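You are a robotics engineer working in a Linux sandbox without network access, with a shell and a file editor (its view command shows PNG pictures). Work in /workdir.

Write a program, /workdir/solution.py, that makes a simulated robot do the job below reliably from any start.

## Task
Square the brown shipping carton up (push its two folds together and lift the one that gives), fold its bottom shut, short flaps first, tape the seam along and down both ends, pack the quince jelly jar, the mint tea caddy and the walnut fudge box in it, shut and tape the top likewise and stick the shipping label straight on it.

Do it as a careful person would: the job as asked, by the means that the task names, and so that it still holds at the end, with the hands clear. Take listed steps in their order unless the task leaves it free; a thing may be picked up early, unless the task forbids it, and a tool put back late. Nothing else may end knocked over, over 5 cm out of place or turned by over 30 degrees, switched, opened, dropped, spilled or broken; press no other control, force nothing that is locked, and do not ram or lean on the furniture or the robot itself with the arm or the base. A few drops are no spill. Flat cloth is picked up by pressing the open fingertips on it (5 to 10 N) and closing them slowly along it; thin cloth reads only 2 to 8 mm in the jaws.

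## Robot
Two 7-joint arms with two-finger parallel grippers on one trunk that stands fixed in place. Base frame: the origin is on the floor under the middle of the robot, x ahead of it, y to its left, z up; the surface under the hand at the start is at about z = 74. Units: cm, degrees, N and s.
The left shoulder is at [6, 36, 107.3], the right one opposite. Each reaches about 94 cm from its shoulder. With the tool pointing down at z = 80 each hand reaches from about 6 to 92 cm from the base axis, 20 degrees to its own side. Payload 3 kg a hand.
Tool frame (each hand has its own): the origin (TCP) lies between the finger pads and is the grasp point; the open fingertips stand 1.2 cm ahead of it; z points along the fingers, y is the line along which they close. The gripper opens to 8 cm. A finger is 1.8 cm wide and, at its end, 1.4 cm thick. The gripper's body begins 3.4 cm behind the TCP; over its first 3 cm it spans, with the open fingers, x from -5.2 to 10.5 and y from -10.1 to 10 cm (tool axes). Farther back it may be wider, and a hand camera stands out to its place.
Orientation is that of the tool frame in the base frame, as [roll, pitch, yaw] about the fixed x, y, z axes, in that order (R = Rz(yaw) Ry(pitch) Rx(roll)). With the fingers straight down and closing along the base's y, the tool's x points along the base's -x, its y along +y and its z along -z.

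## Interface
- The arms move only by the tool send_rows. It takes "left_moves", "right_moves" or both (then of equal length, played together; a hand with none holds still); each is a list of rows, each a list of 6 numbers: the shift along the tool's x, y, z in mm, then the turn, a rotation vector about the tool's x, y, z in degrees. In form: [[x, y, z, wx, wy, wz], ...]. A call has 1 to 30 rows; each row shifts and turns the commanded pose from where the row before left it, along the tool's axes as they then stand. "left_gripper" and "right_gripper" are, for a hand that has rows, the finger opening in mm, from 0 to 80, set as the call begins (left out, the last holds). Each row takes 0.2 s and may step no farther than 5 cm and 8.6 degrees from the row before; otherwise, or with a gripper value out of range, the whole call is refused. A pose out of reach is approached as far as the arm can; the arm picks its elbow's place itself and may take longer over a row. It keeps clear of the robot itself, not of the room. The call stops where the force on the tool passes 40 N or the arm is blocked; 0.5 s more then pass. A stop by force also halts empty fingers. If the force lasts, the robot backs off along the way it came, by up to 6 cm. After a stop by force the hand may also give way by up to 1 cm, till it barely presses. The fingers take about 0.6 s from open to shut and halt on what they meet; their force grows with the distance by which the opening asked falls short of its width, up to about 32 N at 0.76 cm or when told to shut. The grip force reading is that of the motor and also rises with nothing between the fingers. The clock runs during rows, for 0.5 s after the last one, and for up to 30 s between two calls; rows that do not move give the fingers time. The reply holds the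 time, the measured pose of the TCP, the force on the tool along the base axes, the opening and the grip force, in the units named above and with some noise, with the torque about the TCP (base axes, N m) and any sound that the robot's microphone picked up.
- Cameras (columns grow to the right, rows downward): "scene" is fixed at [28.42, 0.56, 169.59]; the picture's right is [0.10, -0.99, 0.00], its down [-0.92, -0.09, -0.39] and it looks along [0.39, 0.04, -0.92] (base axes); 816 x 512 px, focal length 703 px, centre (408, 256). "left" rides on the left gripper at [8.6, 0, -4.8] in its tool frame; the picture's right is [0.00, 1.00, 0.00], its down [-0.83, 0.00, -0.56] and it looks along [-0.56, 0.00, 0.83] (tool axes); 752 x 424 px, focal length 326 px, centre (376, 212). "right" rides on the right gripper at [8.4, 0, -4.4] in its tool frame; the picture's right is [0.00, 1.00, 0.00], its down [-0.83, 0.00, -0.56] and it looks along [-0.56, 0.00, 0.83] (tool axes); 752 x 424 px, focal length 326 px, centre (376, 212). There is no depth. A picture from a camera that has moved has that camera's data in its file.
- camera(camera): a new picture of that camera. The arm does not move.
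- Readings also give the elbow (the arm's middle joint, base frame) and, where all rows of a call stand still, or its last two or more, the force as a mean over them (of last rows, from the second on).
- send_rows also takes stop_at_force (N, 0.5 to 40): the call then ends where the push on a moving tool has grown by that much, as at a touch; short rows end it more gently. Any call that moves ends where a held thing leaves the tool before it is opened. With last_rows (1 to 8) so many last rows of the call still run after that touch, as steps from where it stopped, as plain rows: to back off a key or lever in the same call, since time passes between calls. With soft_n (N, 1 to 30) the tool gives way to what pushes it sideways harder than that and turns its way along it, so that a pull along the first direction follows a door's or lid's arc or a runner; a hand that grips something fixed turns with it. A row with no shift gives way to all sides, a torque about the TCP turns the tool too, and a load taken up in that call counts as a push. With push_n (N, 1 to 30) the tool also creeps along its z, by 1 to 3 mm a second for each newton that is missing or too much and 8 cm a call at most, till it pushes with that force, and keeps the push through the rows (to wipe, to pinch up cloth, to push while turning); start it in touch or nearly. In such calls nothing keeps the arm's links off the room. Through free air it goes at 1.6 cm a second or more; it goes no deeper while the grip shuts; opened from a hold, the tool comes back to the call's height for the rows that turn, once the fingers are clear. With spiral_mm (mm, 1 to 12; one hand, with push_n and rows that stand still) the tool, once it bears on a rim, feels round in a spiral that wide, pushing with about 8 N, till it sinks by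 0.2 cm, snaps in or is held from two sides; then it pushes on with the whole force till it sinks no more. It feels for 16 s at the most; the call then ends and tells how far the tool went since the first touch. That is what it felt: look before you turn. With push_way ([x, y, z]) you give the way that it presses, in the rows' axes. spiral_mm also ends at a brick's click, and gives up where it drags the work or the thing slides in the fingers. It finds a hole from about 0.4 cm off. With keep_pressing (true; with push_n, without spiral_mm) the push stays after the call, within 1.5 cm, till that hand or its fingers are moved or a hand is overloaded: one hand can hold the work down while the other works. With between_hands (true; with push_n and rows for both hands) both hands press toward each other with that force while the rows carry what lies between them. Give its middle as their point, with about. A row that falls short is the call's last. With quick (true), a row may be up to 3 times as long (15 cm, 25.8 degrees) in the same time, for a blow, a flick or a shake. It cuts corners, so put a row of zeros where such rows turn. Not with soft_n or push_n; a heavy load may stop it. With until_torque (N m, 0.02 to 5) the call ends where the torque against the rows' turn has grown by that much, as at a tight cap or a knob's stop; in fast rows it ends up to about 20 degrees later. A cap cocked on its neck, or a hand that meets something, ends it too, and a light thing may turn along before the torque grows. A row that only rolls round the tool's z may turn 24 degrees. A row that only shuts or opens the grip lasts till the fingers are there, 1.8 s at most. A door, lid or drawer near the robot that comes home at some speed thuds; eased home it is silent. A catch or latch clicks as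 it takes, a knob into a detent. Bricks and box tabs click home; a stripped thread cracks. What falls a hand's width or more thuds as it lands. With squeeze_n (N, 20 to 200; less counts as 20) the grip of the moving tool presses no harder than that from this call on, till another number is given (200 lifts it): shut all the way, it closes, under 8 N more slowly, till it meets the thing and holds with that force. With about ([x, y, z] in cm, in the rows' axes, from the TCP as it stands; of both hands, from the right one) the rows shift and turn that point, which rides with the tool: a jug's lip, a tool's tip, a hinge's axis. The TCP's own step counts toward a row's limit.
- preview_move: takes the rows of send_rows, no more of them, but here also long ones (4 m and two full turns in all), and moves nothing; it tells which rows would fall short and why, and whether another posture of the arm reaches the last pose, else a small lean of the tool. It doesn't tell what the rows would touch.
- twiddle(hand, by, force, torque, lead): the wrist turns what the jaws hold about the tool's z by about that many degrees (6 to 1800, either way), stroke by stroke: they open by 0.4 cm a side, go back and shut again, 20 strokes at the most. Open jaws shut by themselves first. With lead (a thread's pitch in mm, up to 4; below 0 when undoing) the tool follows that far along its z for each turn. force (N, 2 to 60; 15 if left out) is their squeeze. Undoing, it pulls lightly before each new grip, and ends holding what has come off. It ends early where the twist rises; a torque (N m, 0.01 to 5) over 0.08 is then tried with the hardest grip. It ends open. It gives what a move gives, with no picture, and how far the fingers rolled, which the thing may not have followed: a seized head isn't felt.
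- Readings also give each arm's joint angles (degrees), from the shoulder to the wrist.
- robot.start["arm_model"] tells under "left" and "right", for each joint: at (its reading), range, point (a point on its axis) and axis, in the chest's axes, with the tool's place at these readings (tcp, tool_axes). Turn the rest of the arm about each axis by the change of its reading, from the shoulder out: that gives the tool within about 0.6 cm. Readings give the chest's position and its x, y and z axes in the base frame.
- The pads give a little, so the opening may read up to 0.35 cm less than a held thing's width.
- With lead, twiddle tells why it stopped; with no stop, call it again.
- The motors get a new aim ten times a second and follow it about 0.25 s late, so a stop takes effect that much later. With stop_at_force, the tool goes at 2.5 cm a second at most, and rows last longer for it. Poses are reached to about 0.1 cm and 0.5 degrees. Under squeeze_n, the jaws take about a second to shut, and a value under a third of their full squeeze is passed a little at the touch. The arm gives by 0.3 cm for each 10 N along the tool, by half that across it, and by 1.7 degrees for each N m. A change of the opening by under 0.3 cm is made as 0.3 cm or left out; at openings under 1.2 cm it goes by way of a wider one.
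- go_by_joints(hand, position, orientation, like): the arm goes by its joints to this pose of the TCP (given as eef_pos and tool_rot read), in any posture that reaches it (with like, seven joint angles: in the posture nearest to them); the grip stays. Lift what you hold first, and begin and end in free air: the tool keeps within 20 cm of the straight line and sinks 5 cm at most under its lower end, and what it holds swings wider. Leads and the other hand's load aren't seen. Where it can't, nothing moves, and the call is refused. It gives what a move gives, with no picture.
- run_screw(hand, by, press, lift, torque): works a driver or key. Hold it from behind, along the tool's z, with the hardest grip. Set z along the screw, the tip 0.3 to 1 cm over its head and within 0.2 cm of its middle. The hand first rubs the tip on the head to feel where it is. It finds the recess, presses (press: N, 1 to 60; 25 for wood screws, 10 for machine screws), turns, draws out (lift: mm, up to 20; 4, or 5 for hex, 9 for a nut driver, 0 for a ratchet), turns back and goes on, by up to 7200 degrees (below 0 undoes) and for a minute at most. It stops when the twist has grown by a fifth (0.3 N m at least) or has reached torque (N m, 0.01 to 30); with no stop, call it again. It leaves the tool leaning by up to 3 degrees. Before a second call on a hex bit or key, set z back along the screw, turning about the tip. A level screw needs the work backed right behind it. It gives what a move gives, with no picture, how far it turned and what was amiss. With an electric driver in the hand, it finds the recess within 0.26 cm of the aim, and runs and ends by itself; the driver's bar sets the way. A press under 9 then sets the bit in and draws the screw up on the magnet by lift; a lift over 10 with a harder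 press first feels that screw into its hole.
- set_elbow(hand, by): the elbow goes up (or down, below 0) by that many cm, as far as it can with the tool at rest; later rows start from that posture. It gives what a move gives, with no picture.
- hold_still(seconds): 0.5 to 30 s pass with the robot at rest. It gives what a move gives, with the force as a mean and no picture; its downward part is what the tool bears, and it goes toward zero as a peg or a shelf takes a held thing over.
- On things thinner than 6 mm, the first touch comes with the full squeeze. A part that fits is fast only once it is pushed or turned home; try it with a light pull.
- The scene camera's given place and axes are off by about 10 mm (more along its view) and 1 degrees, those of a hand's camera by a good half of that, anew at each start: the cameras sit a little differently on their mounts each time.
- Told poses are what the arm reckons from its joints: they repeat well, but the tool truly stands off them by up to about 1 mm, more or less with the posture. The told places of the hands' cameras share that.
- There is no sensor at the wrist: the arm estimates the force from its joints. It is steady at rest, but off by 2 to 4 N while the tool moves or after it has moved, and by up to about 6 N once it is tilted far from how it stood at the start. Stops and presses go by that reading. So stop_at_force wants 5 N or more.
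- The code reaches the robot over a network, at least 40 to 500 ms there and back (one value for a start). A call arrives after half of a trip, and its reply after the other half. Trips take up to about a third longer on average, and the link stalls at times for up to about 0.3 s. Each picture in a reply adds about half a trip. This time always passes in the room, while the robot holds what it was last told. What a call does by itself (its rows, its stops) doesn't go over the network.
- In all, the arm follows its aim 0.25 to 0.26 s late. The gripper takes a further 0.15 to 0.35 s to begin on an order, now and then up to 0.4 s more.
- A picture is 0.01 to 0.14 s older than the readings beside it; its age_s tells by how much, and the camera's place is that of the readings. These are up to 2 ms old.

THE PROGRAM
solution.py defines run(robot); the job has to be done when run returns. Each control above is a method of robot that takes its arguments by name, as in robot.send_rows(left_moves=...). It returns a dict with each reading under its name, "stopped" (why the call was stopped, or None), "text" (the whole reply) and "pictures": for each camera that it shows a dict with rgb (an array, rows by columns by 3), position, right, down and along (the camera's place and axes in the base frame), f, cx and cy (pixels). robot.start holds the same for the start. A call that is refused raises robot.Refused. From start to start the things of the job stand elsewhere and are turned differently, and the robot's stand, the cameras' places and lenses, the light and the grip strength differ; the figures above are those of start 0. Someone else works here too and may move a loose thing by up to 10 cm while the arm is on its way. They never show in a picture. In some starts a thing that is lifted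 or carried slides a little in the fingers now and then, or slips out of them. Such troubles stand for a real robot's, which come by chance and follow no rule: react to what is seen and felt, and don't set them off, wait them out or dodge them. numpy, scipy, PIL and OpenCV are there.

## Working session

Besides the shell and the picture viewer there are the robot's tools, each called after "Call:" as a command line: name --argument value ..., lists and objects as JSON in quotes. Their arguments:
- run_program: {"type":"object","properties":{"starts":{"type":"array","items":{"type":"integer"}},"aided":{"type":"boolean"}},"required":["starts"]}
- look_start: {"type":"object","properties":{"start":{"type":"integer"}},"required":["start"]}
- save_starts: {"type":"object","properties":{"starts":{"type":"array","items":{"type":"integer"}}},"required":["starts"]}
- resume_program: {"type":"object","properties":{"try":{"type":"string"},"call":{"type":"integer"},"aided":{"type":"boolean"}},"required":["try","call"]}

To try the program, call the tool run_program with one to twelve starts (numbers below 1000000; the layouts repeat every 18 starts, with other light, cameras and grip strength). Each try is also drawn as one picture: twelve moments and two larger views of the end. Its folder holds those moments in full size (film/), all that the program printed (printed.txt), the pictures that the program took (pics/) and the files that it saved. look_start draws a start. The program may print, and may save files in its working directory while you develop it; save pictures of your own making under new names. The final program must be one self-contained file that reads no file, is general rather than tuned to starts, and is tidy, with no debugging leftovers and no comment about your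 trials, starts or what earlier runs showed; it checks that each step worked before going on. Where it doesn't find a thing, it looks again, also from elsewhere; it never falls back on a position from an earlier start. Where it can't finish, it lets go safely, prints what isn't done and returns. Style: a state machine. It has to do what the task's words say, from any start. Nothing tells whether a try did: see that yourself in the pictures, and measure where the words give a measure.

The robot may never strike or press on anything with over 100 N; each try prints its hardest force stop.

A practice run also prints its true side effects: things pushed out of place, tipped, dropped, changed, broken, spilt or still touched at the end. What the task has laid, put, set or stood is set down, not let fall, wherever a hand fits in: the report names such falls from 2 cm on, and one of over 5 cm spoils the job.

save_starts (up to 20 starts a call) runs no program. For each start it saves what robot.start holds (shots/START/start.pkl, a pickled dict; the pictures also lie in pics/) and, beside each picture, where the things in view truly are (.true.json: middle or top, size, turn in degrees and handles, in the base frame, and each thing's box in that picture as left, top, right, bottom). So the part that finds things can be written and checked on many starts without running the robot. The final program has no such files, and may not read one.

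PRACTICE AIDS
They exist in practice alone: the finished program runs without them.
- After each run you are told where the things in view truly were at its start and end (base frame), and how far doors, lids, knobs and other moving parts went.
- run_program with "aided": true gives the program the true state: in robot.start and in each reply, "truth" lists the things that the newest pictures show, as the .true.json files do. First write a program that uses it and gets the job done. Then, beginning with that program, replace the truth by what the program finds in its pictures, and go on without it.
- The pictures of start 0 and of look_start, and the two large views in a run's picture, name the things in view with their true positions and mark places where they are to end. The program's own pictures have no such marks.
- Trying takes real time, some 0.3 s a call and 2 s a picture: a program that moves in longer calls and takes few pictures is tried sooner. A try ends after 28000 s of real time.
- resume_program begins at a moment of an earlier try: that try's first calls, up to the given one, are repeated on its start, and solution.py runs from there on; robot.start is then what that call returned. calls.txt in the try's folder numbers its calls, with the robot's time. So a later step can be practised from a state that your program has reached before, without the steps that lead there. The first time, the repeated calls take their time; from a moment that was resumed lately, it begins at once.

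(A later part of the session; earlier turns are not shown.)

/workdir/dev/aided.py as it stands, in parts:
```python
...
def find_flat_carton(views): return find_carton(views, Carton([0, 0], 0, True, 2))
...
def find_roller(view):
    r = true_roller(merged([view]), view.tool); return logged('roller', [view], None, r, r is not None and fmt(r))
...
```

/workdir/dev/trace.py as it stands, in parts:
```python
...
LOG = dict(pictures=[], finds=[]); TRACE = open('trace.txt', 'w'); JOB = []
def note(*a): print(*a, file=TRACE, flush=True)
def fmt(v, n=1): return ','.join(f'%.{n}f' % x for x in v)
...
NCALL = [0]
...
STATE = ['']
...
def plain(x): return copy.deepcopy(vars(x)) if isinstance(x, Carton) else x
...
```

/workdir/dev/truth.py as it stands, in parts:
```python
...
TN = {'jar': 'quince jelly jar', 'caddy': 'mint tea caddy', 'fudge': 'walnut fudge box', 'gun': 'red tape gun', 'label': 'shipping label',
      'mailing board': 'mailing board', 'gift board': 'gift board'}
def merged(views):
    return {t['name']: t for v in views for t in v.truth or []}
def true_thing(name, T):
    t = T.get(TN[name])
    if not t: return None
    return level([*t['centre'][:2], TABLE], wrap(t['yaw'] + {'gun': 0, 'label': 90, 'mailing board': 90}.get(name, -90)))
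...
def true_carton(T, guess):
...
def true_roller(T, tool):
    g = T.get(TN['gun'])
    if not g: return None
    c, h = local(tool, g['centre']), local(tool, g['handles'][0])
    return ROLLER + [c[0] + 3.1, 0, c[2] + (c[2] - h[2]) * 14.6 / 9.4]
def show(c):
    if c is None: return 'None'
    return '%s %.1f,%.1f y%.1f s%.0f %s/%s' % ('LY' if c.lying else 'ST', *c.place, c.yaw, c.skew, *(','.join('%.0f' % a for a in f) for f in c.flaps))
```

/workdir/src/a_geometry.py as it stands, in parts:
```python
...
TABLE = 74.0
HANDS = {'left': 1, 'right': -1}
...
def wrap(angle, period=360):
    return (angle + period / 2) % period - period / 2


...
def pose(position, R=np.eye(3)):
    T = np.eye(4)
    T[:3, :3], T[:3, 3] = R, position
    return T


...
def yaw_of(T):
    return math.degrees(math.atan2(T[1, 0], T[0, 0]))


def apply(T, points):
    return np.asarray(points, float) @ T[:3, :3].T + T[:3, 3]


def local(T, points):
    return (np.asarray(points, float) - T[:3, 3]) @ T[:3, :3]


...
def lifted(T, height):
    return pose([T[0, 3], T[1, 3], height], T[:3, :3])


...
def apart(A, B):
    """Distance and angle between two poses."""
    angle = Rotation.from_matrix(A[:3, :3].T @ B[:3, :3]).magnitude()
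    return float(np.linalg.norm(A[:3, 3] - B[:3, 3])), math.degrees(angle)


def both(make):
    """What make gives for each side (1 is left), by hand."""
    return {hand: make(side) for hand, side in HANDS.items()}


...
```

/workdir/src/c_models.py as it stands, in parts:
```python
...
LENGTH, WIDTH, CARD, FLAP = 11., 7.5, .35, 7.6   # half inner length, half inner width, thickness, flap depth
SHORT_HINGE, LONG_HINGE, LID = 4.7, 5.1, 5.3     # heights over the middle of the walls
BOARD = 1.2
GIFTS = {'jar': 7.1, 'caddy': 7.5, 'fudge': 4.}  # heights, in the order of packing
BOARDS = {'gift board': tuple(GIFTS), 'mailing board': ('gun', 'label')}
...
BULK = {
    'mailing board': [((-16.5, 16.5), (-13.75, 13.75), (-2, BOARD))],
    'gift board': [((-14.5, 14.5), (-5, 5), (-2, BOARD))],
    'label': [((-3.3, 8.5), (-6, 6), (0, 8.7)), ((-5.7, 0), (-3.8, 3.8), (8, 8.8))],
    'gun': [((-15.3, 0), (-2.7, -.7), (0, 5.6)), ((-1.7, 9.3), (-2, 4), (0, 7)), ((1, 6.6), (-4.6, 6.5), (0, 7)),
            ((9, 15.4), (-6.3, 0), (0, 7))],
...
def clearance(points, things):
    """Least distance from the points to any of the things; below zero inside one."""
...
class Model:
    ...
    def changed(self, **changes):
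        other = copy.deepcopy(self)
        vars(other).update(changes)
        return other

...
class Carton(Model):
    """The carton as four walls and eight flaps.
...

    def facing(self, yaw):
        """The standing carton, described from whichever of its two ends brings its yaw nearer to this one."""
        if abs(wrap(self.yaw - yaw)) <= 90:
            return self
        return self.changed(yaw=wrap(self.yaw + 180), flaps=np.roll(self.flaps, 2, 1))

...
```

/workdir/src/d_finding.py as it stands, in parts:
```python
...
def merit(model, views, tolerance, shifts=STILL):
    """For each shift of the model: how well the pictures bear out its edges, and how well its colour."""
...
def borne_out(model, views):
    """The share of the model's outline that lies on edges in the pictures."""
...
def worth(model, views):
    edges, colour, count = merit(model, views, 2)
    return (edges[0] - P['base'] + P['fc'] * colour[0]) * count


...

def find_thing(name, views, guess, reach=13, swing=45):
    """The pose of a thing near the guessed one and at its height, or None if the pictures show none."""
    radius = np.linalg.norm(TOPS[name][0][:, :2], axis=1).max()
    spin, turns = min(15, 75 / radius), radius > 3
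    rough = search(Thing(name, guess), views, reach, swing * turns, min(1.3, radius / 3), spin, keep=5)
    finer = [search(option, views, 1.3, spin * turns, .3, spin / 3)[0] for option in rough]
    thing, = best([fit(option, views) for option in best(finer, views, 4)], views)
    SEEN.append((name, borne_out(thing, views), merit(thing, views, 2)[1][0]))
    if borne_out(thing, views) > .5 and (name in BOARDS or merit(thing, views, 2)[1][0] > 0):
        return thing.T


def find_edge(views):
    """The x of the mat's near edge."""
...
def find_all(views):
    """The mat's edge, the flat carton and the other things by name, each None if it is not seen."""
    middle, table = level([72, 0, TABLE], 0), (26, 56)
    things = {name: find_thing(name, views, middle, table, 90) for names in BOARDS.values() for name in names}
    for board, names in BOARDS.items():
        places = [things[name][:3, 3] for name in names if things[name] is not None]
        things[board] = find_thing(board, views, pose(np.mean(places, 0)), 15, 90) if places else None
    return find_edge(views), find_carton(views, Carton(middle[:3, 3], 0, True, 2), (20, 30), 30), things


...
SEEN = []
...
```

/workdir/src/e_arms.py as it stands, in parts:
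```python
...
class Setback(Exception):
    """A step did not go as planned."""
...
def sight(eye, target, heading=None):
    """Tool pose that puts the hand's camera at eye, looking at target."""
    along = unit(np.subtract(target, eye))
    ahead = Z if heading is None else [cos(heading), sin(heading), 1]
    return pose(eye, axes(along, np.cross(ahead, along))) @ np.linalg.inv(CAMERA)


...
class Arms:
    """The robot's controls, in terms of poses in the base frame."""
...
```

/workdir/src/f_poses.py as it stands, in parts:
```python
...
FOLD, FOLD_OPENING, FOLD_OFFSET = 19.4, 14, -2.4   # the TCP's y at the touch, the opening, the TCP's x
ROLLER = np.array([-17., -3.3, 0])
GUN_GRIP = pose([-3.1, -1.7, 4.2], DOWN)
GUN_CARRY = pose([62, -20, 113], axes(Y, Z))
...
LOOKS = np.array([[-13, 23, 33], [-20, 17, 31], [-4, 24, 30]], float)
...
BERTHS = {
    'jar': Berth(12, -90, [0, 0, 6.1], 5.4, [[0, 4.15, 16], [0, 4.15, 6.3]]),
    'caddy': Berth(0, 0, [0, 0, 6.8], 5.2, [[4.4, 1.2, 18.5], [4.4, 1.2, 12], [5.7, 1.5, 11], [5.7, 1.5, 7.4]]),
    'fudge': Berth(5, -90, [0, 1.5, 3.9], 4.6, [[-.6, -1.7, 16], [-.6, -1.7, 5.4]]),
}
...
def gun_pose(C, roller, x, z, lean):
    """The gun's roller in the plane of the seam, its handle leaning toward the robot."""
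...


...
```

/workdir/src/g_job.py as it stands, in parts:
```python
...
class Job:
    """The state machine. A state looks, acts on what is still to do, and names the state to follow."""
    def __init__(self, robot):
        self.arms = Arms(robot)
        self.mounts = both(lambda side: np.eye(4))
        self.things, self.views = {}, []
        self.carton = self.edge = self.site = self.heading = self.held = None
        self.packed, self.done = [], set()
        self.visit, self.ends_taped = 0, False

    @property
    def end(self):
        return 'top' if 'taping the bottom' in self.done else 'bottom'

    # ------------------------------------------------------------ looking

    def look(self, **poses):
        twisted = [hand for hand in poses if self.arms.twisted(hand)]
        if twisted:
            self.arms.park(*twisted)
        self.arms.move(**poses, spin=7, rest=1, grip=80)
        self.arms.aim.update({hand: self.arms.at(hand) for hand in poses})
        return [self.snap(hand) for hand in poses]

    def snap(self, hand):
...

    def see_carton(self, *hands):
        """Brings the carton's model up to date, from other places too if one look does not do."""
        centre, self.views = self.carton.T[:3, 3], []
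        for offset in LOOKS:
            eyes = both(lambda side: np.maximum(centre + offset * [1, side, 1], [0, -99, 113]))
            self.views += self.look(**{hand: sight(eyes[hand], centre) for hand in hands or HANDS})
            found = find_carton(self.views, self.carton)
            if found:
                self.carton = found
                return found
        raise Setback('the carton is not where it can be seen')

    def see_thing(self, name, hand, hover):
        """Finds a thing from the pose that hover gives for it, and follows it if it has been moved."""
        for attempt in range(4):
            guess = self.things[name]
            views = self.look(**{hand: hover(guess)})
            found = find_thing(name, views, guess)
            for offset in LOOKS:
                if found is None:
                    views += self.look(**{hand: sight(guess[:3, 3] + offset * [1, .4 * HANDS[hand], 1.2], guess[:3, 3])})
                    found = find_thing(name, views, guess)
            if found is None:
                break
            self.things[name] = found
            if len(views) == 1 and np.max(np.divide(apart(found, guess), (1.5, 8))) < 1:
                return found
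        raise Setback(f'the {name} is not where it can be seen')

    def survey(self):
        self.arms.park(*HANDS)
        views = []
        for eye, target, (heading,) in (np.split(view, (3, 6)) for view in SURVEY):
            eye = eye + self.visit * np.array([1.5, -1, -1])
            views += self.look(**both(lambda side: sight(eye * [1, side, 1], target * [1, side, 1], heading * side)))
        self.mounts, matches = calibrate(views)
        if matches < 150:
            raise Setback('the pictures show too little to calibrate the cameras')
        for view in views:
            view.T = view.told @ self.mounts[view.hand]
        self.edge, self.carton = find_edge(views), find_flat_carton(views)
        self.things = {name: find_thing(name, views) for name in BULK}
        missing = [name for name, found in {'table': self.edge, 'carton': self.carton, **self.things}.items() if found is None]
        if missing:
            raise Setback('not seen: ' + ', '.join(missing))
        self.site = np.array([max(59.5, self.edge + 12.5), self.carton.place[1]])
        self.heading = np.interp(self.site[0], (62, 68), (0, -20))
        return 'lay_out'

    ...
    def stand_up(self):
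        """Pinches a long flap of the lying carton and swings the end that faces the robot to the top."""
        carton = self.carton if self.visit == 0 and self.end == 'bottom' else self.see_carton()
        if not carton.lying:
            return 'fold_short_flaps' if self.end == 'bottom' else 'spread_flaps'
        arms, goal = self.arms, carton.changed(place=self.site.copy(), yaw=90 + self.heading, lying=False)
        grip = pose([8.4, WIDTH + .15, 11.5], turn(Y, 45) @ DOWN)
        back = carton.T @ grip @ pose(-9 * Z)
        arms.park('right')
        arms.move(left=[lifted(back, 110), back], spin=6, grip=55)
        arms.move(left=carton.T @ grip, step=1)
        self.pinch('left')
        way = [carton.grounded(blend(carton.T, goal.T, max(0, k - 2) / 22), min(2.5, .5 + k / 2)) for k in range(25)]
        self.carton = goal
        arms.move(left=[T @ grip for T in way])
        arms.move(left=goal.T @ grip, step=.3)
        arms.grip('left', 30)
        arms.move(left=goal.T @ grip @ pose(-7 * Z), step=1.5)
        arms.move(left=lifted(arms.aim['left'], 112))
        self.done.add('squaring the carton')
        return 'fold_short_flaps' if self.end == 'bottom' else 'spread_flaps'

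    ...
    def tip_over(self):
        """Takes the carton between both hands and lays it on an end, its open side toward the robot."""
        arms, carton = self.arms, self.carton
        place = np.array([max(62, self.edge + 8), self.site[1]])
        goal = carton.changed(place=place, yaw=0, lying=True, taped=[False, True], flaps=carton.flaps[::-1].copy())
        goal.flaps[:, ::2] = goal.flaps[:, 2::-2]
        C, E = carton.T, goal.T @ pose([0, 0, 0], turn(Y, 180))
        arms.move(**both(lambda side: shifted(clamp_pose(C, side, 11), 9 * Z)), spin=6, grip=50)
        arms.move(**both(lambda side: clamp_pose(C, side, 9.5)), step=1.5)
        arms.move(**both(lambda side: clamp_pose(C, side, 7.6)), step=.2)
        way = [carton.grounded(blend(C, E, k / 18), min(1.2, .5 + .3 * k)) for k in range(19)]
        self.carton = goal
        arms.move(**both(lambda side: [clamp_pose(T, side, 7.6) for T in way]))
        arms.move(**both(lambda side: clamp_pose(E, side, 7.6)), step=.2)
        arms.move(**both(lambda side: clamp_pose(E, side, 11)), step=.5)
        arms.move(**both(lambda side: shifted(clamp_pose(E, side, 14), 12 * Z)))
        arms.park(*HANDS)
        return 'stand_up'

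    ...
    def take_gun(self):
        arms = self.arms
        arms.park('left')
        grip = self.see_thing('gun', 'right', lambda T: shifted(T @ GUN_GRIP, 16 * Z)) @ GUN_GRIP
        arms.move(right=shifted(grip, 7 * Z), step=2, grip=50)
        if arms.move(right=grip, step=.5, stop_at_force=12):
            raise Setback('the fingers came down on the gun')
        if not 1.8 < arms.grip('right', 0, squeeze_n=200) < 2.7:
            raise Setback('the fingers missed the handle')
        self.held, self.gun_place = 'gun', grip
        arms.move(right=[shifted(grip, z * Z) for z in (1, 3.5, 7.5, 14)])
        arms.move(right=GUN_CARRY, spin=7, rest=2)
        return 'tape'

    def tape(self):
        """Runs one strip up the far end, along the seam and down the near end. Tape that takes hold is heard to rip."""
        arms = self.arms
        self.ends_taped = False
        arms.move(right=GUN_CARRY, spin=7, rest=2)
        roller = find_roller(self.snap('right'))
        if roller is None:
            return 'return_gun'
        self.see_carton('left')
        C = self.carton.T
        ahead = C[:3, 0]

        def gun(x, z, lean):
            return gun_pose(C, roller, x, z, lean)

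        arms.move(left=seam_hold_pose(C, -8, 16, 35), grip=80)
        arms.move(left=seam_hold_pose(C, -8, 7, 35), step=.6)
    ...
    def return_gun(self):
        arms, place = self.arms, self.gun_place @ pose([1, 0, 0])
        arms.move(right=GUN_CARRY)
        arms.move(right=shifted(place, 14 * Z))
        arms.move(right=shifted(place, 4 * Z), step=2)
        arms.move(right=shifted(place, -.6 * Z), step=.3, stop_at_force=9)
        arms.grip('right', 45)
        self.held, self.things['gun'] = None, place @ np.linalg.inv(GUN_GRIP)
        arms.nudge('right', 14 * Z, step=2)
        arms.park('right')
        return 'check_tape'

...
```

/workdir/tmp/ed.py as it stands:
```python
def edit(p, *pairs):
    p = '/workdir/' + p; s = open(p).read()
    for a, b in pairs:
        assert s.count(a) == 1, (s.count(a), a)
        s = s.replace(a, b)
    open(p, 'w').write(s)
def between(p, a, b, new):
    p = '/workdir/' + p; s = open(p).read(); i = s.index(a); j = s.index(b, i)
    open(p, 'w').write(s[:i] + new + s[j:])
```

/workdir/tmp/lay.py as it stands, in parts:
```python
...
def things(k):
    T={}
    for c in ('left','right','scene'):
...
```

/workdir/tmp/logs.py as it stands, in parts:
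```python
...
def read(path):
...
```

View /workdir/tmp/m.png

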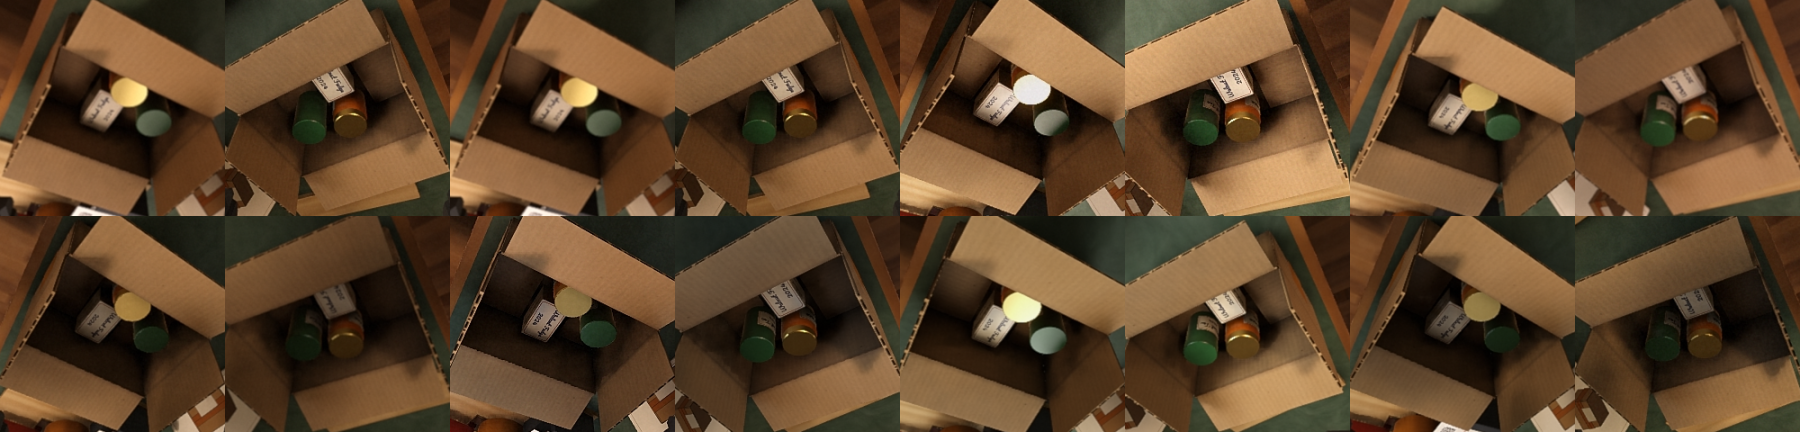

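```bash
cd /workdir && cat > tmp/e.py <<'EOF'
exec(open('/workdir/tmp/ed.py').read())
edit('src/c_models.py', ('''    def facing(self, yaw):''', '''    def flipped(self):
        """The carton with its other end as the one that is being worked on."""
        return self.changed(skew=180 - self.skew, flaps=self.flaps[::-1, [2, 1, 0, 3]], taped=self.taped[::-1])

    def postures(self):
        """The ways in which the carton may have come to rest if a step went wrong."""
        standing = self.changed(lying=False, skew=90., taped=[False, self.taped[1]])
        ways = [standing, standing.changed(lying=True, yaw=0)]
        if self.taped[1]:
            return ways + [standing.flipped()]
        return ways + [Carton(self.place, 0, True, FLAT)]

    def facing(self, yaw):'''), ("BOARD = 1.2\n", "FLAT = 2.                                        # angle between the walls of the flat carton\nBOARD = 1.2\n"))
edit('src/d_finding.py', ("0, True, 2), (20, 30)", "0, True, FLAT), (20, 30)"),
 ('''def find_thing(name, views, guess, reach=13, swing=45):''', '''def find_lost_carton(views, carton):
    found = [find_carton(views, posture, 18, 90) for posture in carton.postures()]
    return max(filter(None, found), key=lambda option: worth(option, views), default=None)


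def find_thing(name, views, guess, reach=13, swing=45, shaded=False):'''),
 ('''    if borne_out(thing, views) > .5 and (name in BOARDS or merit(thing, views, 2)[1][0] > 0):''', '''    if borne_out(thing, views) > .55 and (shaded or merit(thing, views, 2)[1][0] > -.15):'''),
 ("pose(np.mean(places, 0)), 15, 90) if", "pose(np.mean(places, 0)), 15, 90, shaded=True) if"))
between('src/g_job.py', "    def see_carton(", "    def survey(", '''    def see_carton(self, *hands):
        """Brings the carton's model up to date, from other places too if one look does not do."""
        centre, self.views = self.carton.T[:3, 3], []
        for offset in LOOKS:
            eyes = both(lambda side: np.maximum(centre + offset * [1, side, 1], [0, -99, 113]))
            self.views += self.look(**{hand: sight(eyes[hand], centre) for hand in hands or HANDS})
            found = find_carton(self.views, self.carton)
            if found:
                break
        else:
            found = find_lost_carton(self.views, self.carton)
        if not found:
            raise Setback('the carton is not where it can be seen')
        self.carton = found
        return found

    def see_thing(self, name, hand, hover):
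        """Finds a thing from the pose that hover gives for it, and follows it if it has been moved."""
        for attempt in range(4):
            guess = self.things[name]
            views = self.look(**{hand: hover(guess)})
            found = find_thing(name, views, guess)
            for offset in LOOKS:
                if found is None:
                    views += self.look(**{hand: sight(guess[:3, 3] + offset * [1, .4 * HANDS[hand], 1.2], guess[:3, 3])})
                    found = find_thing(name, views, guess, 6 + 6 * len(views), 90)
            if found is None:
                break
            on_board = clearance([lifted(found, TABLE)[:3, 3]], {board: self.things[board] for board in BOARDS}) < 0
            found = self.things[name] = lifted(found, TABLE if on_board else TABLE - BOARD)
            if len(views) == 1 and np.max(np.divide(apart(found, guess), (1, 8))) < 1:
                return found
        raise Setback(f'the {name} is not where it can be seen')

''')
edit('src/g_job.py', ('''        self.edge, self.carton = find_edge(views), find_flat_carton(views)
        self.things = {name: find_thing(name, views) for name in BULK}
''', '''        self.edge, self.carton, self.things = find_all(views)
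'''), ('''        if not carton.lying:
            return 'fold_short_flaps' if self.end == 'bottom' else 'spread_flaps'
        arms, goal''', '''        if not carton.lying:
            return 'fold_short_flaps' if self.end == 'bottom' else 'tip_over' if carton.taped[0] else 'spread_flaps'
        arms, goal'''),
('''        arms, carton = self.arms, self.carton
        place = np.array([max(62, self.edge + 8), self.site[1]])
        goal = carton.changed(place=place, yaw=0, lying=True, taped=[False, True], flaps=carton.flaps[::-1].copy())
        goal.flaps[:, ::2] = goal.flaps[:, 2::-2]
''', '''        arms, carton = self.arms, self.carton.facing(0)
        goal = carton.flipped().changed(place=np.array([max(62, self.edge + 8), self.site[1]]), yaw=0, lying=True)
'''),
('''        self.held, self.gun_place = 'gun', grip
''', '''        if self.gun_place is None or apart(grip, self.gun_place)[0] > 2.5:
            self.gun_place = grip @ pose(X)
        self.held = 'gun'
'''), ("arms, place = self.arms, self.gun_place @ pose([1, 0, 0])", "arms, place = self.arms, self.gun_place"),
("self.carton = self.edge = self.site = self.heading = self.held = None", "self.carton = self.edge = self.site = self.heading = None\n        self.held = self.gun_place = self.gift_place = None"),
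('''        arms.move(right=GUN_CARRY, spin=7, rest=2)
        roller = find_roller(self.snap('right'))
        if roller is None:
            return 'return_gun'
        self.see_carton('left')''', '''        self.see_carton('left')'''), ("gun_pose(C, roller, x, z, lean)", "gun_pose(C, ROLLER, x, z, lean)"),
('''        self.held = None
        del self.things[name]
        arms.move(left=way[-2::-1] + [above], step=1)
        self.packed.append(name)
        return 'check_gift'

    def check_gift(self):
        self.see_carton()
        return 'pick_gift'
''', '''        self.held = None
        arms.move(left=way[-2::-1] + [above], step=1)
        return 'check_gift'

    def check_gift(self):
        """Looks down into the carton for the gift that is due."""
        name, C = list(GIFTS)[len(self.packed)], self.carton.T
        berth = C @ pose([*np.subtract(BERTHS[name].way[-1], BERTHS[name].grip)[:2], 1.5 * CARD - LID - BOARD])
        views = []
        for eye in ([-5, 2, 32], [-2, 8, 32], [-9, -3, 32]):
            views += self.look(left=sight(apply(C, eye), C[:3, 3], self.heading))
            if find_thing(name, views, berth, 2.5, 20, shaded=True) is not None:
                self.packed.append(name)
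                break
        return 'pick_gift'
'''))
edit('src/f_poses.py', ("ROLLER = np.array([-17., -3.3, 0])", "ROLLER = np.array([-17., -3.3, .15])"))
EOF
python3 tmp/e.py; cat > dev/shadow.py <<'EOF'


# ---- dev: real vision, logged beside the truth if there is any
_fc, _ft, _it = find_carton, find_thing, is_taped
def logged(kind, views, guess, out, text):
    LOG['finds'].append(dict(kind=kind, views=[v.index for v in views], guess=plain(guess), out=plain(out), state=STATE[0])); note('   >', kind, text)
    return out
def find_carton(views, guess, *a):
    t0 = time.time(); c = _fc(views, guess, *a); M = merged(views); text = show(c) + (' sh%.2f' % borne_out(c, views) if c else '') + ' t%.0f' % (time.time() - t0)
    t = M and true_carton(M, c or guess)
    if t:
        text += '  TRUE ' + show(t)
        if c is None or np.linalg.norm(c.place - t.place) > .4 or abs(wrap(c.yaw - t.yaw)) > 1.5 or abs(c.flaps[0] - t.flaps[0])[1::2].max() > 8: print('? carton', STATE[0], '#%d' % NCALL[0], text)
        inside = [f"{n} {fmt(local(t.T, M[TN[n]]['centre']))} t{M[TN[n]].get('tilt')}" for n in GIFTS if TN[n] in M and np.linalg.norm(M[TN[n]]['centre'][:2] - t.place) < 14]
        if inside and STATE[0] == 'fold_long_flaps': note('   > gifts', *inside)
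    elif c is None: print('? carton None', STATE[0], '#%d' % NCALL[0])
    return logged('carton', views, guess, c, text)
def find_thing(name, views, guess, *a, **k):
    T = _ft(name, views, guess, *a, **k); U = true_thing(name, merged(views))
    text = ('None' if T is None else '%s y%.1f' % (fmt(T[:3, 3]), yaw_of(T))) + ' sh%.2f col%.2f' % SEEN[-1][1:]
    if U is not None: text += '  TRUE %s y%.1f t%s' % (fmt(U[:2, 3]), yaw_of(U), merged(views)[TN[name]].get('tilt'))
    if T is None or U is not None and np.linalg.norm(T[:2, 3] - U[:2, 3]) > .5: print('?', name, STATE[0], '#%d' % NCALL[0], text)
    if STATE[0] == 'check_label' and T is not None: c = JOB[0].carton; print('label', fmt(local(c.T, T[:3, 3])[:2]), '%.1f' % wrap(yaw_of(T) - c.yaw, 180))
    return logged(name, views, guess, T, text)
def is_taped(views, carton):
    r = _it(views, carton)
    if not r: print('? tape', SEEN[-1])
    return logged('tape', views, carton, r, SEEN[-1][1])
_move = Arms.move
def move(self, *a, **k):
    r = _move(self, *a, **k)
    return r
_stroke, _tape = Arms.stroke, Job.tape
def roller_note(job):
    if job.arms.robot.start.get('truth'):
        v = job.snap('right'); r = true_roller(merged([v]), v.tool); note('   > roller', r is not None and fmt(r))
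        if r is None or abs(r - ROLLER).max() > .55: print('? roller', '#%d' % NCALL[0], r)
def tape(self):
    roller_note(self); r = _tape(self); roller_note(self)
    return r
Job.tape = tape
EOF
sed -n 1,200p tmp/mock.py | head -70
```

```text
"""Kinematic mock: reach and clearances over the layouts."""
import sys, json, glob, os, pickle
os.chdir('/workdir/tmp')
K = {}; exec(open('/workdir/dev/kin.py').read(), K)
for f in sorted(glob.glob('/workdir/src/*.py')): exec(compile(open(f).read(), f, 'exec'))
exec(open('/workdir/dev/truth.py').read())
ARM = dict(left=K['LA'], right=K['RA'])
def wrist_points():
    return np.array([[5.5 * cos(a), 5.5 * sin(a), z] for a in range(0, 360, 30) for z in (-10, -14, -18, -22, -26)])
class Fake:
    class Refused(Exception): pass
    def __init__(s, n):
        s.T = {}
        for f in glob.glob(f'/workdir/shots/{n}/pics/*.true.json'): s.T.update({t['name']: t for t in json.load(open(f))['things']})
        s.q = {h: EASY_JOINTS[h].copy() for h in HANDS}; s.cmd = dict(PARK); s.w = dict(left=8., right=8.); s.t = 0; s.bad = {}; s.calls = 0; s.pics = 0
        for h in HANDS: s.q[h] = ARM[h].ik(PARK[h], s.q[h], pull=.2)[0]
        s.start = s.reply()
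    def reply(s, stopped=None):
        r = dict(t=s.t, stopped=stopped, text='')
        for h in HANDS:
            r.update({h + '_eef_pos': s.cmd[h][:3, 3], h + '_tool_rot': Rotation.from_matrix(s.cmd[h][:3, :3]).as_euler('xyz', degrees=True), h + '_ft_force': [0, 0, 0], h + '_grip_width': s.w[h], h + '_joint angles': s.q[h]})
        return r
    def where(s):
        f = sys._getframe(2)
        while f.f_back and not isinstance(f.f_locals.get('self'), Job): f = f.f_back
        s.job = f.f_locals['self']; return f.f_code.co_name, f.f_lineno
    def flag(s, at, what, v):
        k = (at[0], s.job.end[0] * (at[0] == 'tape') + (s.job.held or '' if 'gift' in at[0] else ''), what); s.bad[k] = max(s.bad.get(k, (-99, 0)), (round(float(v), 1), at[1]))
    def send_rows(s, **a):
        at = s.where(); s.calls += 1; job = s.job
        for h in HANDS:
            rows = a.get(h + '_moves')
            if not rows: continue
            assert 1 <= len(rows) <= 30
            g = a.get(h + '_gripper')
            if g is not None:
                s.w[h] = g / 10
                if g == 0: s.w[h] = {'pinch': .35, 'take_gun': 2.2, 'pick_gift': BERTHS[[n for n in GIFTS if n not in job.packed][0]].width if len(job.packed) < 3 else 0}.get(at[0], 0)
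            if 'stop_at_force' in a and at[0] in ('square', 'lay_out', 'smooth_label') and a['stop_at_force'] == 6: rows = rows[:4]
            last = s.cmd[h]
            for i, r in enumerate(rows):
                assert np.linalg.norm(r[:3]) <= 50 and np.linalg.norm(r[3:]) <= 8.6, r
                s.cmd[h] = s.cmd[h] @ pose(np.array(r[:3]) / 10, Rotation.from_rotvec(r[3:], degrees=True).as_matrix())
                if np.max(np.divide(apart(last, s.cmd[h]), (2.5, 6))) < 1 and i < len(rows) - 1: continue
                last = s.cmd[h]
                s.q[h], e = ARM[h].ik(s.cmd[h], s.q[h], 20, .2)
                if e[0] > .4 or e[1] > 1.5:
                    s.flag(at, h[0] + ' reach', max(e[0], e[1] / 3))
                    q2, e2 = ARM[h].ik(s.cmd[h], EASY_JOINTS[h], 60, .2)
                    if e2[0] + e2[1] / 3 < e[0] + e[1] / 3 - .3: s.q[h] = q2; s.flag(at, h[0] + ' posture', 0)
                ey = ARM[h].fk(s.q[h])[1][:, 1].max()
                if job.site is None: continue
                if ey + 7 > job.site[1] + 63.5: s.flag(at, 'wall', ey + 7 - job.site[1] - 63.5)
                if s.cmd[h][2, 3] < 108:
                    P = apply(s.cmd[h], np.vstack([hand_points(round(s.w[h], 1)), wrist_points()]))
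                    for n, T in job.things.items():
                        if n == job.held or (at[0] in ('take_gun', 'return_gun') and n == 'gun') or (at[0] == 'take_label' and n == 'label') or (at[0] == 'pick_gift' and n == [m for m in GIFTS if m not in job.packed][0]): continue
                        if job.held == 'gun' and h == 'right' and at[0] == 'tape': P2 = np.vstack([P, apply(s.cmd[h] @ np.linalg.inv(GUN_GRIP), np.vstack([lattice(b[0], b[1], (1.2, 7)) for b in BULK['gun']]))])
                        else: P2 = P
                        c = clearance(P2, {n: T})
                        if c < .6: s.flag(at, h[0] + ' ' + n, -c)
                    leaf = (P[:, 0] - (s.cx + 22) - (P[:, 2] - 74) * .25)[abs(P[:, 1] - job.site[1]) < 19]
                    if len(leaf) and leaf.max() > -.8: s.flag(at, h[0] + ' leaflet', leaf.max())
            s.t += .2 * len(rows) * (1 if 'left_moves' not in a or h == 'left' else 0)
        s.t += .7
        return s.reply('changed by' if a.get('stop_at_force') in (6, 9) else None)
    def hold_still(s, seconds): s.t += seconds; return s.reply()
    def go_by_joints(s, hand, position, orientation, like):
        at = s.where(); s.cmd[hand] = pose(position, Rotation.from_euler('xyz', orientation, degrees=True).as_matrix())
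        s.q[hand], e = ARM[hand].ik(s.cmd[hand], like, 80, .1); s.t += 4
```

```bash
cd /workdir && python3 - <<'EOF'
exec(open('/workdir/tmp/ed.py').read())
between('dev/shadow.py', "_move = Arms.move", "def roller_note", "_tape = Job.tape\n")
EOF
python3 build.py shadow && python3 -m pyflakes solution.py 2>/dev/null | head; python3 -c "import solution"
```

```text
shadow 1605 lines
```

Call:
run_program --starts '[20,24,27,29,30,31,34,36]' --aided true

```text
start 20: the program ran to its end; ended at 1246 s after 467 calls; force stops 0; side effects: none; picture: runs/070_start20/film.png
truly, at the start (base frame, cm): brown shipping carton middle [69.2, 1.5, 74.2], turned -90.0 degrees; quince jelly jar middle [80.8, 21.1, 78.7], turned 69.0 degrees; brown shipping carton inside top [64.7, 1.5, 81.8], turned -90.0 degrees; mint tea caddy middle [71.9, 24.6, 78.9], turned 69.0 degrees; walnut fudge box middle [63.1, 28.0, 77.2], turned 69.0 degrees; shipping label middle [79.1, -34.9, 82.7], turned -98.0 degrees; brown shipping carton right bottom flap middle [60.7, -17.0, 74.4], turned to -0.0 degrees (shut 90.0, open 0.0); brown shipping carton back bottom flap middle [60.3, -13.5, 75.1], turned to 0.0 degrees (shut 90.0, open 0.0); brown shipping carton back wall middle [69.2, -13.5, 75.1], turned to 178.0 degrees (shut 90.0, open 0.0); mailing board middle [71.2, -41.1, 74.6], turned -98.0 degrees; red tape gun middle [69.0, -46.0, 78.1], turned -8.0 degrees; gift board middle [71.9, 24.6, 74.6], turned 69.0 degrees; label feeder middle [81.7, -35.3, 78.9], turned -98.0 degrees; brown shipping carton left bottom flap middle [60.7, 5.0, 74.8], turned to 0.0 degrees (shut 90.0, open 0.0); brown shipping carton back top flap middle [78.1, -13.5, 75.1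], turned to 0.0 degrees (shut 90.0, open 0.0); brown shipping carton front bottom flap middle [60.3, 1.5, 74.2], turned to 0.0 degrees (shut 90.0, open 0.0)
truly, at the end (base frame, cm): brown shipping carton middle [64.2, -13.4, 79.2], turned 173.0 degrees; shipping label middle [64.5, -9.6, 84.5], turned -97.0 degrees; brown shipping carton front top flap middle [64.7, -9.7, 84.3], turned to 90.3 degrees (shut 90.0, open 0.0); brown shipping carton right top flap middle [57.6, -4.8, 83.9], turned to 90.0 degrees (shut 90.0, open 0.0); red tape gun middle [68.8, -46.0, 78.1], turned -8.0 degrees; brown shipping carton back top flap middle [65.2, -1.9, 84.3], turned to 90.3 degrees (shut 90.0, open 0.0); brown shipping carton left top flap middle [72.3, -6.8, 83.9], turned to 90.4 degrees (shut 90.0, open 0.0); brown shipping carton right wall middle [53.8, -4.4, 79.2], turned to 88.6 degrees (shut 90.0, open 0.0); gift board middle [71.9, 24.6, 74.6], turned 69.0 degrees; mailing board middle [71.3, -41.0, 74.6], turned -98.0 degrees
truly, parts that move: brown shipping carton right bottom flap turns from 90 (shut) to 0 (open) degrees: -0 at the start, -0 to 157 on the way, 89.7 at the end; brown shipping carton back bottom flap turns from 90 (shut) to 0 (open) degrees: 0 at the start, -1 to 90.3 on the way, 90 at the end; brown shipping carton back wall turns from 90 (shut) to 0 (open) degrees: 178 at the start, 45 to 178 on the way, 91.4 at the end; brown shipping carton left bottom flap turns from 90 (shut) to 0 (open) degrees: 0 at the start, -1.2 to 146.5 on the way, 89.7 at the end; brown shipping carton back top flap turns from 90 (shut) to 0 (open) degrees: 0 at the start, -120.6 to 90.3 on the way, 90.3 at the end; brown shipping carton front bottom flap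 turns from 90 (shut) to 0 (open) degrees: 0 at the start, -2.2 to 90.3 on the way, 90 at the end; brown shipping carton right wall turns from 90 (shut) to 0 (open) degrees: 2 at the start, 2 to 135 on the way, 88.6 at the end; brown shipping carton left wall turns from 90 (shut) to 0 (open) degrees: 2 at the start, 2 to 135 on the way, 88.6 at the end
? roller #131 [-17.15464081  -3.3          0.78116893]
! pick_gift #194 the jar is not where it can be seen
! check_gift #217 a pose was out of reach
! recover #219 a pose was out of reach
! recover #221 a pose was out of reach
! recover #223 a pose was out of reach
! check_gift #224 a pose was out of reach
! recover #226 a pose was out of reach
! recover #228 a pose was out of reach
! recover #230 a pose was out of reach
! check_gift #231 a pose was out of reach
! recover #233 a pose was out of reach
! recover #235 a pose was out of reach
! recover #237 a pose was out of reach
! check_gift #238 a pose was out of reach
! recover #240 a pose was out of reach
! recover #242 a pose was out of reach
! recover #244 a pose was out of reach
! check_gift #245 a pose was out of reach
! recover #247 a pose was out of reach
! recover #249 a pose was out of reach
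! recover #251 a pose was out of reach
! check_gift #282 a pose was out of reach
! recover #284 a pose was out of reach
! recover #286 a pose was out of reach
! recover #288 a pose was out of reach
! check_gift #289 a pose was out of reach
! recover #291 a pose was out of reach
! recover #293 a pose was out of reach
! recover #295 a pose was out of reach
! check_gift #296 a pose was out of reach
! recover #298 a pose was out of reach
! recover #300 a pose was out of reach
! recover #302 a pose was out of reach
! check_gift #303 a pose was out of reach
! recover #305 a pose was out of reach
! recover #307 a pose was out of reach
! recover #309 a pose was out of reach
! check_gift #310 a pose was out of reach
! recover #312 a pose was out of reach
! recover #314 a pose was out of reach
! recover #316 a pose was out of reach
! check_gift #317 a pose was out of reach
! recover #319 a pose was out of reach
! recover #321 a pose was out of reach
! recover #323 a pose was out of reach
label 0.0,-3.8 0.1
The carton is packed, taped and labelled.

start 24: the program did not end by itself; ended at 16 s after 13 calls; force stops 0; side effects: none; picture: runs/070_start24/film.png
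truly, at the start (base frame, cm): brown shipping carton middle [69.2, 1.5, 74.2], turned -90.0 degrees; quince jelly jar middle [60.0, 26.1, 78.7], turned -101.0 degrees; brown shipping carton inside top [64.7, 1.5, 81.8], turned -90.0 degrees; mint tea caddy middle [69.3, 24.3, 78.9], turned -101.0 degrees; walnut fudge box middle [78.6, 22.5, 77.2], turned -101.0 degrees; shipping label middle [77.7, -34.9, 82.7], turned -90.0 degrees; brown shipping carton right bottom flap middle [60.7, -17.0, 74.4], turned to -0.0 degrees (shut 90.0, open 0.0); brown shipping carton back bottom flap middle [60.3, -13.5, 75.1], turned to 0.0 degrees (shut 90.0, open 0.0); brown shipping carton back wall middle [69.2, -13.5, 75.1], turned to 178.0 degrees (shut 90.0, open 0.0); label feeder middle [80.3, -34.9, 78.9], turned -90.0 degrees; brown shipping carton back top flap middle [78.1, -13.5, 75.1], turned to 0.0 degrees (shut 90.0, open 0.0); mailing board middle [70.6, -42.1, 74.6], turned -90.0 degrees; red tape gun middle [69.1, -47.2, 78.1], turned 0.0 degrees; gift board middle [69.3, 24.3, 74.6], turned -101.0 degrees; brown shipping carton left bottom flap middle [60.7, 5.0, 74.8], turned to 0.0 degrees (shut 90.0, open 0.0); brown shipping carton front bottom flap middle [60.3, 1.5, 74.2], turned to 0.0 degrees (shut 90.0, open 0.0)
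truly, at the end (base frame, cm): brown shipping carton middle [69.2, 1.5, 74.2], turned -90.0 degrees; quince jelly jar middle [60.0, 26.1, 78.7], turned -101.0 degrees; brown shipping carton inside top [64.7, 1.5, 81.8], turned -90.0 degrees; mint tea caddy middle [69.3, 24.3, 78.9], turned -101.0 degrees; walnut fudge box middle [78.6, 22.5, 77.2], turned -101.0 degrees; shipping label middle [77.7, -34.9, 82.7], turned -90.0 degrees; brown shipping carton back bottom flap middle [60.3, -13.5, 75.1], turned to 0.0 degrees (shut 90.0, open 0.0); gift board middle [69.3, 24.3, 74.6], turned -101.0 degrees; brown shipping carton back wall middle [69.2, -13.5, 75.1], turned to 178.0 degrees (shut 90.0, open 0.0); label feeder middle [80.3, -34.9, 78.9], turned -90.0 degrees; brown shipping carton back top flap middle [78.1, -13.5, 75.1], turned to 0.0 degrees (shut 90.0, open 0.0); brown shipping carton left bottom flap middle [60.7, 5.0, 74.8], turned to 0.0 degrees (shut 90.0, open 0.0); brown shipping carton left wall middle [69.2, 5.0, 74.8], turned to 2.0 degrees (shut 90.0, open 0.0); brown shipping carton front bottom flap middle [60.3, 1.5, 74.2], turned to 0.0 degrees (shut 90.0, open 0.0); brown shipping carton left top flap middle [77.7, 5.0, 74.8], turned to 0.0 degrees (shut 90.0, open 0.0); mailing board middle [70.6, -42.1, 74.6], turned -90.0 degrees
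truly, parts that move: brown shipping carton right bottom flap turns from 90 (shut) to 0 (open) degrees: -0 at the start, -0 to -0 on the way, -0 at the end; brown shipping carton back bottom flap turns from 90 (shut) to 0 (open) degrees: 0 at the start, 0 to 0 on the way, 0 at the end; brown shipping carton back wall turns from 90 (shut) to 0 (open) degrees: 178 at the start, 178 to 178 on the way, 178 at the end; brown shipping carton back top flap turns from 90 (shut) to 0 (open) degrees: 0 at the start, 0 to 0 on the way, 0 at the end; brown shipping carton left bottom flap turns from 90 (shut) to 0 (open) degrees: 0 at the start, 0 to 0 on the way, 0 at the end; brown shipping carton front bottom flap turns from 90 (shut) to 0 (open) degrees: 0 at the start, 0 to 0 on the way, 0 at the end; brown shipping carton right wall turns from 90 (shut) to 0 (open) degrees: 2 at the start, 2 to 2 on the way, 2 at the end; brown shipping carton left wall turns from 90 (shut) to 0 (open) degrees: 2 at the start, 2 to 2 on the way, 2 at the end

start 27: the program ran to its end; ended at 1041 s after 383 calls; force stops 0; side effects: none; picture: runs/070_start27/film.png
truly, at the start (base frame, cm): brown shipping carton middle [64.2, 11.5, 74.2], turned -90.0 degrees; quince jelly jar middle [54.0, 34.7, 78.7], turned -98.0 degrees; brown shipping carton inside top [59.7, 11.5, 81.8], turned -90.0 degrees; mint tea caddy middle [63.5, 33.4, 78.9], turned -98.0 degrees; walnut fudge box middle [72.9, 32.2, 77.2], turned -98.0 degrees; shipping label middle [72.7, -24.4, 82.7], turned -89.0 degrees; gift board middle [63.5, 33.4, 74.6], turned -98.0 degrees; brown shipping carton left bottom flap middle [55.7, 15.0, 74.8], turned to 0.0 degrees (shut 90.0,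 open 0.0); brown shipping carton back bottom flap middle [55.3, -3.5, 75.1], turned to 0.0 degrees (shut 90.0, open 0.0); brown shipping carton right bottom flap middle [55.7, -7.0, 74.4], turned to -0.0 degrees (shut 90.0, open 0.0); brown shipping carton front bottom flap middle [55.3, 11.5, 74.2], turned to 0.0 degrees (shut 90.0, open 0.0); brown shipping carton left wall middle [64.2, 15.0, 74.8], turned to 2.0 degrees (shut 90.0, open 0.0); brown shipping carton back wall middle [64.2, -3.5, 75.1], turned to 178.0 degrees (shut 90.0, open 0.0)
truly, at the end (base frame, cm): brown shipping carton middle [61.0, -3.3, 79.2], turned 179.0 degrees; shipping label middle [60.8, 0.5, 84.5], turned -91.0 degrees; brown shipping carton back top flap middle [60.9, 8.3, 84.3], turned to 90.3 degrees (shut 90.0, open 0.0); red tape gun middle [64.3, -37.0, 78.1], turned 1.0 degrees; brown shipping carton right top flap middle [53.6, 4.6, 83.9], turned to 90.0 degrees (shut 90.0, open 0.0); brown shipping carton back wall middle [60.9, 12.1, 79.2], turned to 91.4 degrees (shut 90.0, open 0.0); gift board middle [63.5, 33.4, 74.6], turned -98.0 degrees; mailing board middle [66.0, -31.6, 74.6], turned -89.0 degrees; label feeder middle [75.5, -24.3, 78.9], turned -89.0 degrees; brown shipping carton left top flap middle [68.3, 4.2, 83.9], turned to 90.3 degrees (shut 90.0, open 0.0); brown shipping carton front top flap middle [61.1, 0.5, 84.3], turned to 90.3 degrees (shut 90.0, open 0.0); brown shipping carton right wall middle [49.8, 4.6, 79.2], turned to 88.6 degrees (shut 90.0, open 0.0)
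truly, parts that move: brown shipping carton left bottom flap turns from 90 (shut) to 0 (open) degrees: 0 at the start, -1.5 to 150.9 on the way, 89.7 at the end; brown shipping carton back bottom flap turns from 90 (shut) to 0 (open) degrees: 0 at the start, -1.5 to 90.4 on the way, 90 at the end; brown shipping carton right bottom flap turns from 90 (shut) to 0 (open) degrees: -0 at the start, -0 to 152.8 on the way, 89.7 at the end; brown shipping carton front bottom flap turns from 90 (shut) to 0 (open) degrees: 0 at the start, -2 to 90.4 on the way, 90 at the end; brown shipping carton left wall turns from 90 (shut) to 0 (open) degrees: 2 at the start, 2 to 135 on the way, 88.6 at the end; brown shipping carton back wall turns from 90 (shut) to 0 (open) degrees: 178 at the start, 45 to 178 on the way, 91.4 at the end; brown shipping carton right wall turns from 90 (shut) to 0 (open) degrees: 2 at the start, 2 to 88.6 on the way, 88.6 at the end; brown shipping carton left top flap turns from 90 (shut) to 0 (open) degrees: 0 at the start, -1.3 to 149.4 on the way, 90.3 at the end
label -0.1,-3.8 0.3
The carton is packed, taped and labelled.

start 29: the simulator could not run this start; take another

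start 30: the program ran to its end; ended at 1430 s after 515 calls; force stops 1, the hardest at 48 N; side effects: none; picture: runs/070_start30/film.png
truly, at the start (base frame, cm): brown shipping carton middle [64.2, 1.5, 74.2], turned -90.0 degrees; quince jelly jar middle [54.6, 23.6, 78.7], turned -88.0 degrees; brown shipping carton inside top [59.7, 1.5, 81.8], turned -90.0 degrees; mint tea caddy middle [64.1, 23.9, 78.9], turned -88.0 degrees; walnut fudge box middle [73.6, 24.3, 77.2], turned -88.0 degrees; shipping label middle [72.0, -34.3, 82.7], turned -94.0 degrees; label feeder middle [74.6, -34.5, 78.9], turned -94.0 degrees; red tape gun middle [62.6, -46.0, 78.1], turned -4.0 degrees; brown shipping carton back wall middle [64.2, -13.5, 75.1], turned to 178.0 degrees (shut 90.0, open 0.0); mailing board middle [64.5, -40.9, 74.6], turned -94.0 degrees; gift board middle [64.1, 24.0, 74.6], turned -88.0 degrees; brown shipping carton back bottom flap middle [55.3, -13.5, 75.1], turned to 0.0 degrees (shut 90.0, open 0.0); brown shipping carton back top flap middle [73.1, -13.5, 75.1], turned to 0.0 degrees (shut 90.0, open 0.0)
truly, at the end (base frame, cm): brown shipping carton middle [60.4, -13.2, 79.2], turned 180.0 degrees; shipping label middle [72.1, -34.3, 82.7], turned -95.0 degrees; brown shipping carton front top flap middle [60.5, -9.4, 84.3], turned to 90.3 degrees (shut 90.0, open 0.0); brown shipping carton right top flap middle [52.9, -5.4, 83.9], turned to 90.0 degrees (shut 90.0, open 0.0); red tape gun middle [62.1, -46.0, 78.1], turned -4.0 degrees; gift board middle [64.1, 24.0, 74.6], turned -88.0 degrees; label feeder middle [74.7, -34.5, 78.9], turned -95.0 degrees; mailing board middle [64.5, -40.9, 74.6],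 turned -94.0 degrees; brown shipping carton left top flap middle [67.7, -5.6, 83.8], turned to 91.8 degrees (shut 90.0, open 0.0); brown shipping carton back top flap middle [60.2, -1.6, 84.3], turned to 90.3 degrees (shut 90.0, open 0.0); brown shipping carton right wall middle [49.1, -5.4, 79.2], turned to 88.6 degrees (shut 90.0, open 0.0)
truly, parts that move: brown shipping carton back wall turns from 90 (shut) to 0 (open) degrees: 178 at the start, 45 to 178 on the way, 91.4 at the end; brown shipping carton back bottom flap turns from 90 (shut) to 0 (open) degrees: 0 at the start, -1.4 to 90.3 on the way, 90 at the end; brown shipping carton back top flap turns from 90 (shut) to 0 (open) degrees: 0 at the start, -121 to 90.3 on the way, 90.3 at the end; brown shipping carton right wall turns from 90 (shut) to 0 (open) degrees: 2 at the start, 2 to 135 on the way, 88.6 at the end; brown shipping carton right bottom flap turns from 90 (shut) to 0 (open) degrees: -0 at the start, -0 to 150.3 on the way, 89.7 at the end; brown shipping carton right top flap turns from 90 (shut) to 0 (open) degrees: -0 at the start, -1.5 to 96.1 on the way, 90 at the end; brown shipping carton left bottom flap turns from 90 (shut) to 0 (open) degrees: 0 at the start, -1.5 to 153.3 on the way, 89.9 at the end; brown shipping carton left wall turns from 90 (shut) to 0 (open) degrees: 2 at the start, 2 to 135 on the way, 88.6 at the end
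e #376 ST 59.6,-5.6 y0.6 s92 83,51,97,71/90,90,90,90 sh0.81 t0  TRUE ST 59.6,-5.5 y0.3 s91 92,90,90,90/90,90,90,90
? label take_label #420 76.3,-32.4,72.8 y-4.5 sh0.56 col0.92  TRUE 72.0,-34.3 y-4.0 t0
? label take_label #422 76.1,-32.4,72.8 y-4.3 sh0.56 col0.86  TRUE 72.0,-34.3 y-4.0 t0
! take_label #424 stopped in row 10 (right hand): the force on the tool passed its limit at 48 N (the readin
? label take_label #432 None sh0.55 col0.87  TRUE 72.1,-34.3 y-5.0 t0
? label take_label #434 None sh0.48 col0.84  TRUE 72.1,-34.3 y-5.0 t0
? label take_label #436 None sh0.50 col0.85  TRUE 72.1,-34.3 y-5.0 t0
? label take_label #438 None sh0.53 col0.94  TRUE 72.1,-34.3 y-5.0 t0
! take_label #438 the label is not where it can be seen
? label take_label #446 None sh0.52 col0.88  TRUE 72.1,-34.3 y-5.0 t0
? label take_label #448 None sh0.49 col0.85  TRUE 72.1,-34.3 y-5.0 t0
? label take_label #450 None sh0.49 col0.86  TRUE 72.1,-34.3 y-5.0 t0
? label take_label #452 None sh0.48 col0.94  TRUE 72.1,-34.3 y-5.0 t0
! take_label #452 the label is not where it can be seen
? label take_label #460 None sh0.52 col0.91  TRUE 72.1,-34.3 y-5.0 t0
? label take_label #462 None sh0.48 col0.88  TRUE 72.1,-34.3 y-5.0 t0
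? label take_label #464 None sh0.49 col0.88  TRUE 72.1,-34.3 y-5.0 t0
? label take_label #466 None sh0.47 col0.96  TRUE 72.1,-34.3 y-5.0 t0
! take_label #466 the label is not where it can be seen
? label take_label #474 None sh0.55 col0.87  TRUE 72.1,-34.3 y-5.0 t0
? label take_label #476 None sh0.51 col0.87  TRUE 72.1,-34.3 y-5.0 t0
? label take_label #478 None sh0.50 col0.88  TRUE 72.1,-34.3 y-5.0 t0
? label take_label #480 None sh0.49 col0.94  TRUE 72.1,-34.3 y-5.0 t0
! take_label #480 the label is not where it can be seen
? label take_label #489 None sh0.52 col0.90  TRUE 72.1,-34.3 y-5.0 t0
? label take_label #491 None sh0.48 col0.86  TRUE 72.1,-34.3 y-5.0 t0
? label take_label #493 None sh0.49 col0.87  TRUE 72.1,-34.3 y-5.0 t0
? label take_label #495 None sh0.48 col0.96  TRUE 72.1,-34.3 y-5.0 t0
! take_label #495 the label is not where it can be seen
? label take_label #503 None sh0.55 col0.90  TRUE 72.1,-34.3 y-5.0 t0
? label take_label #505 None sh0.48 col0.85  TRUE 72.1,-34.3 y-5.0 t0
? label take_label #507 None sh0.48 col0.87  TRUE 72.1,-34.3 y-5.0 t0
? label take_label #509 None sh0.47 col0.94  TRUE 72.1,-34.3 y-5.0 t0
! take_label #509 the label is not where it can be seen
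Not done: sticking the label on. Last trouble: the label is not where it can be seen.

start 31: the simulator could not run this start; take another

start 34: the simulator could not run this start; take another

start 36: the simulator could not run this start; take another
```

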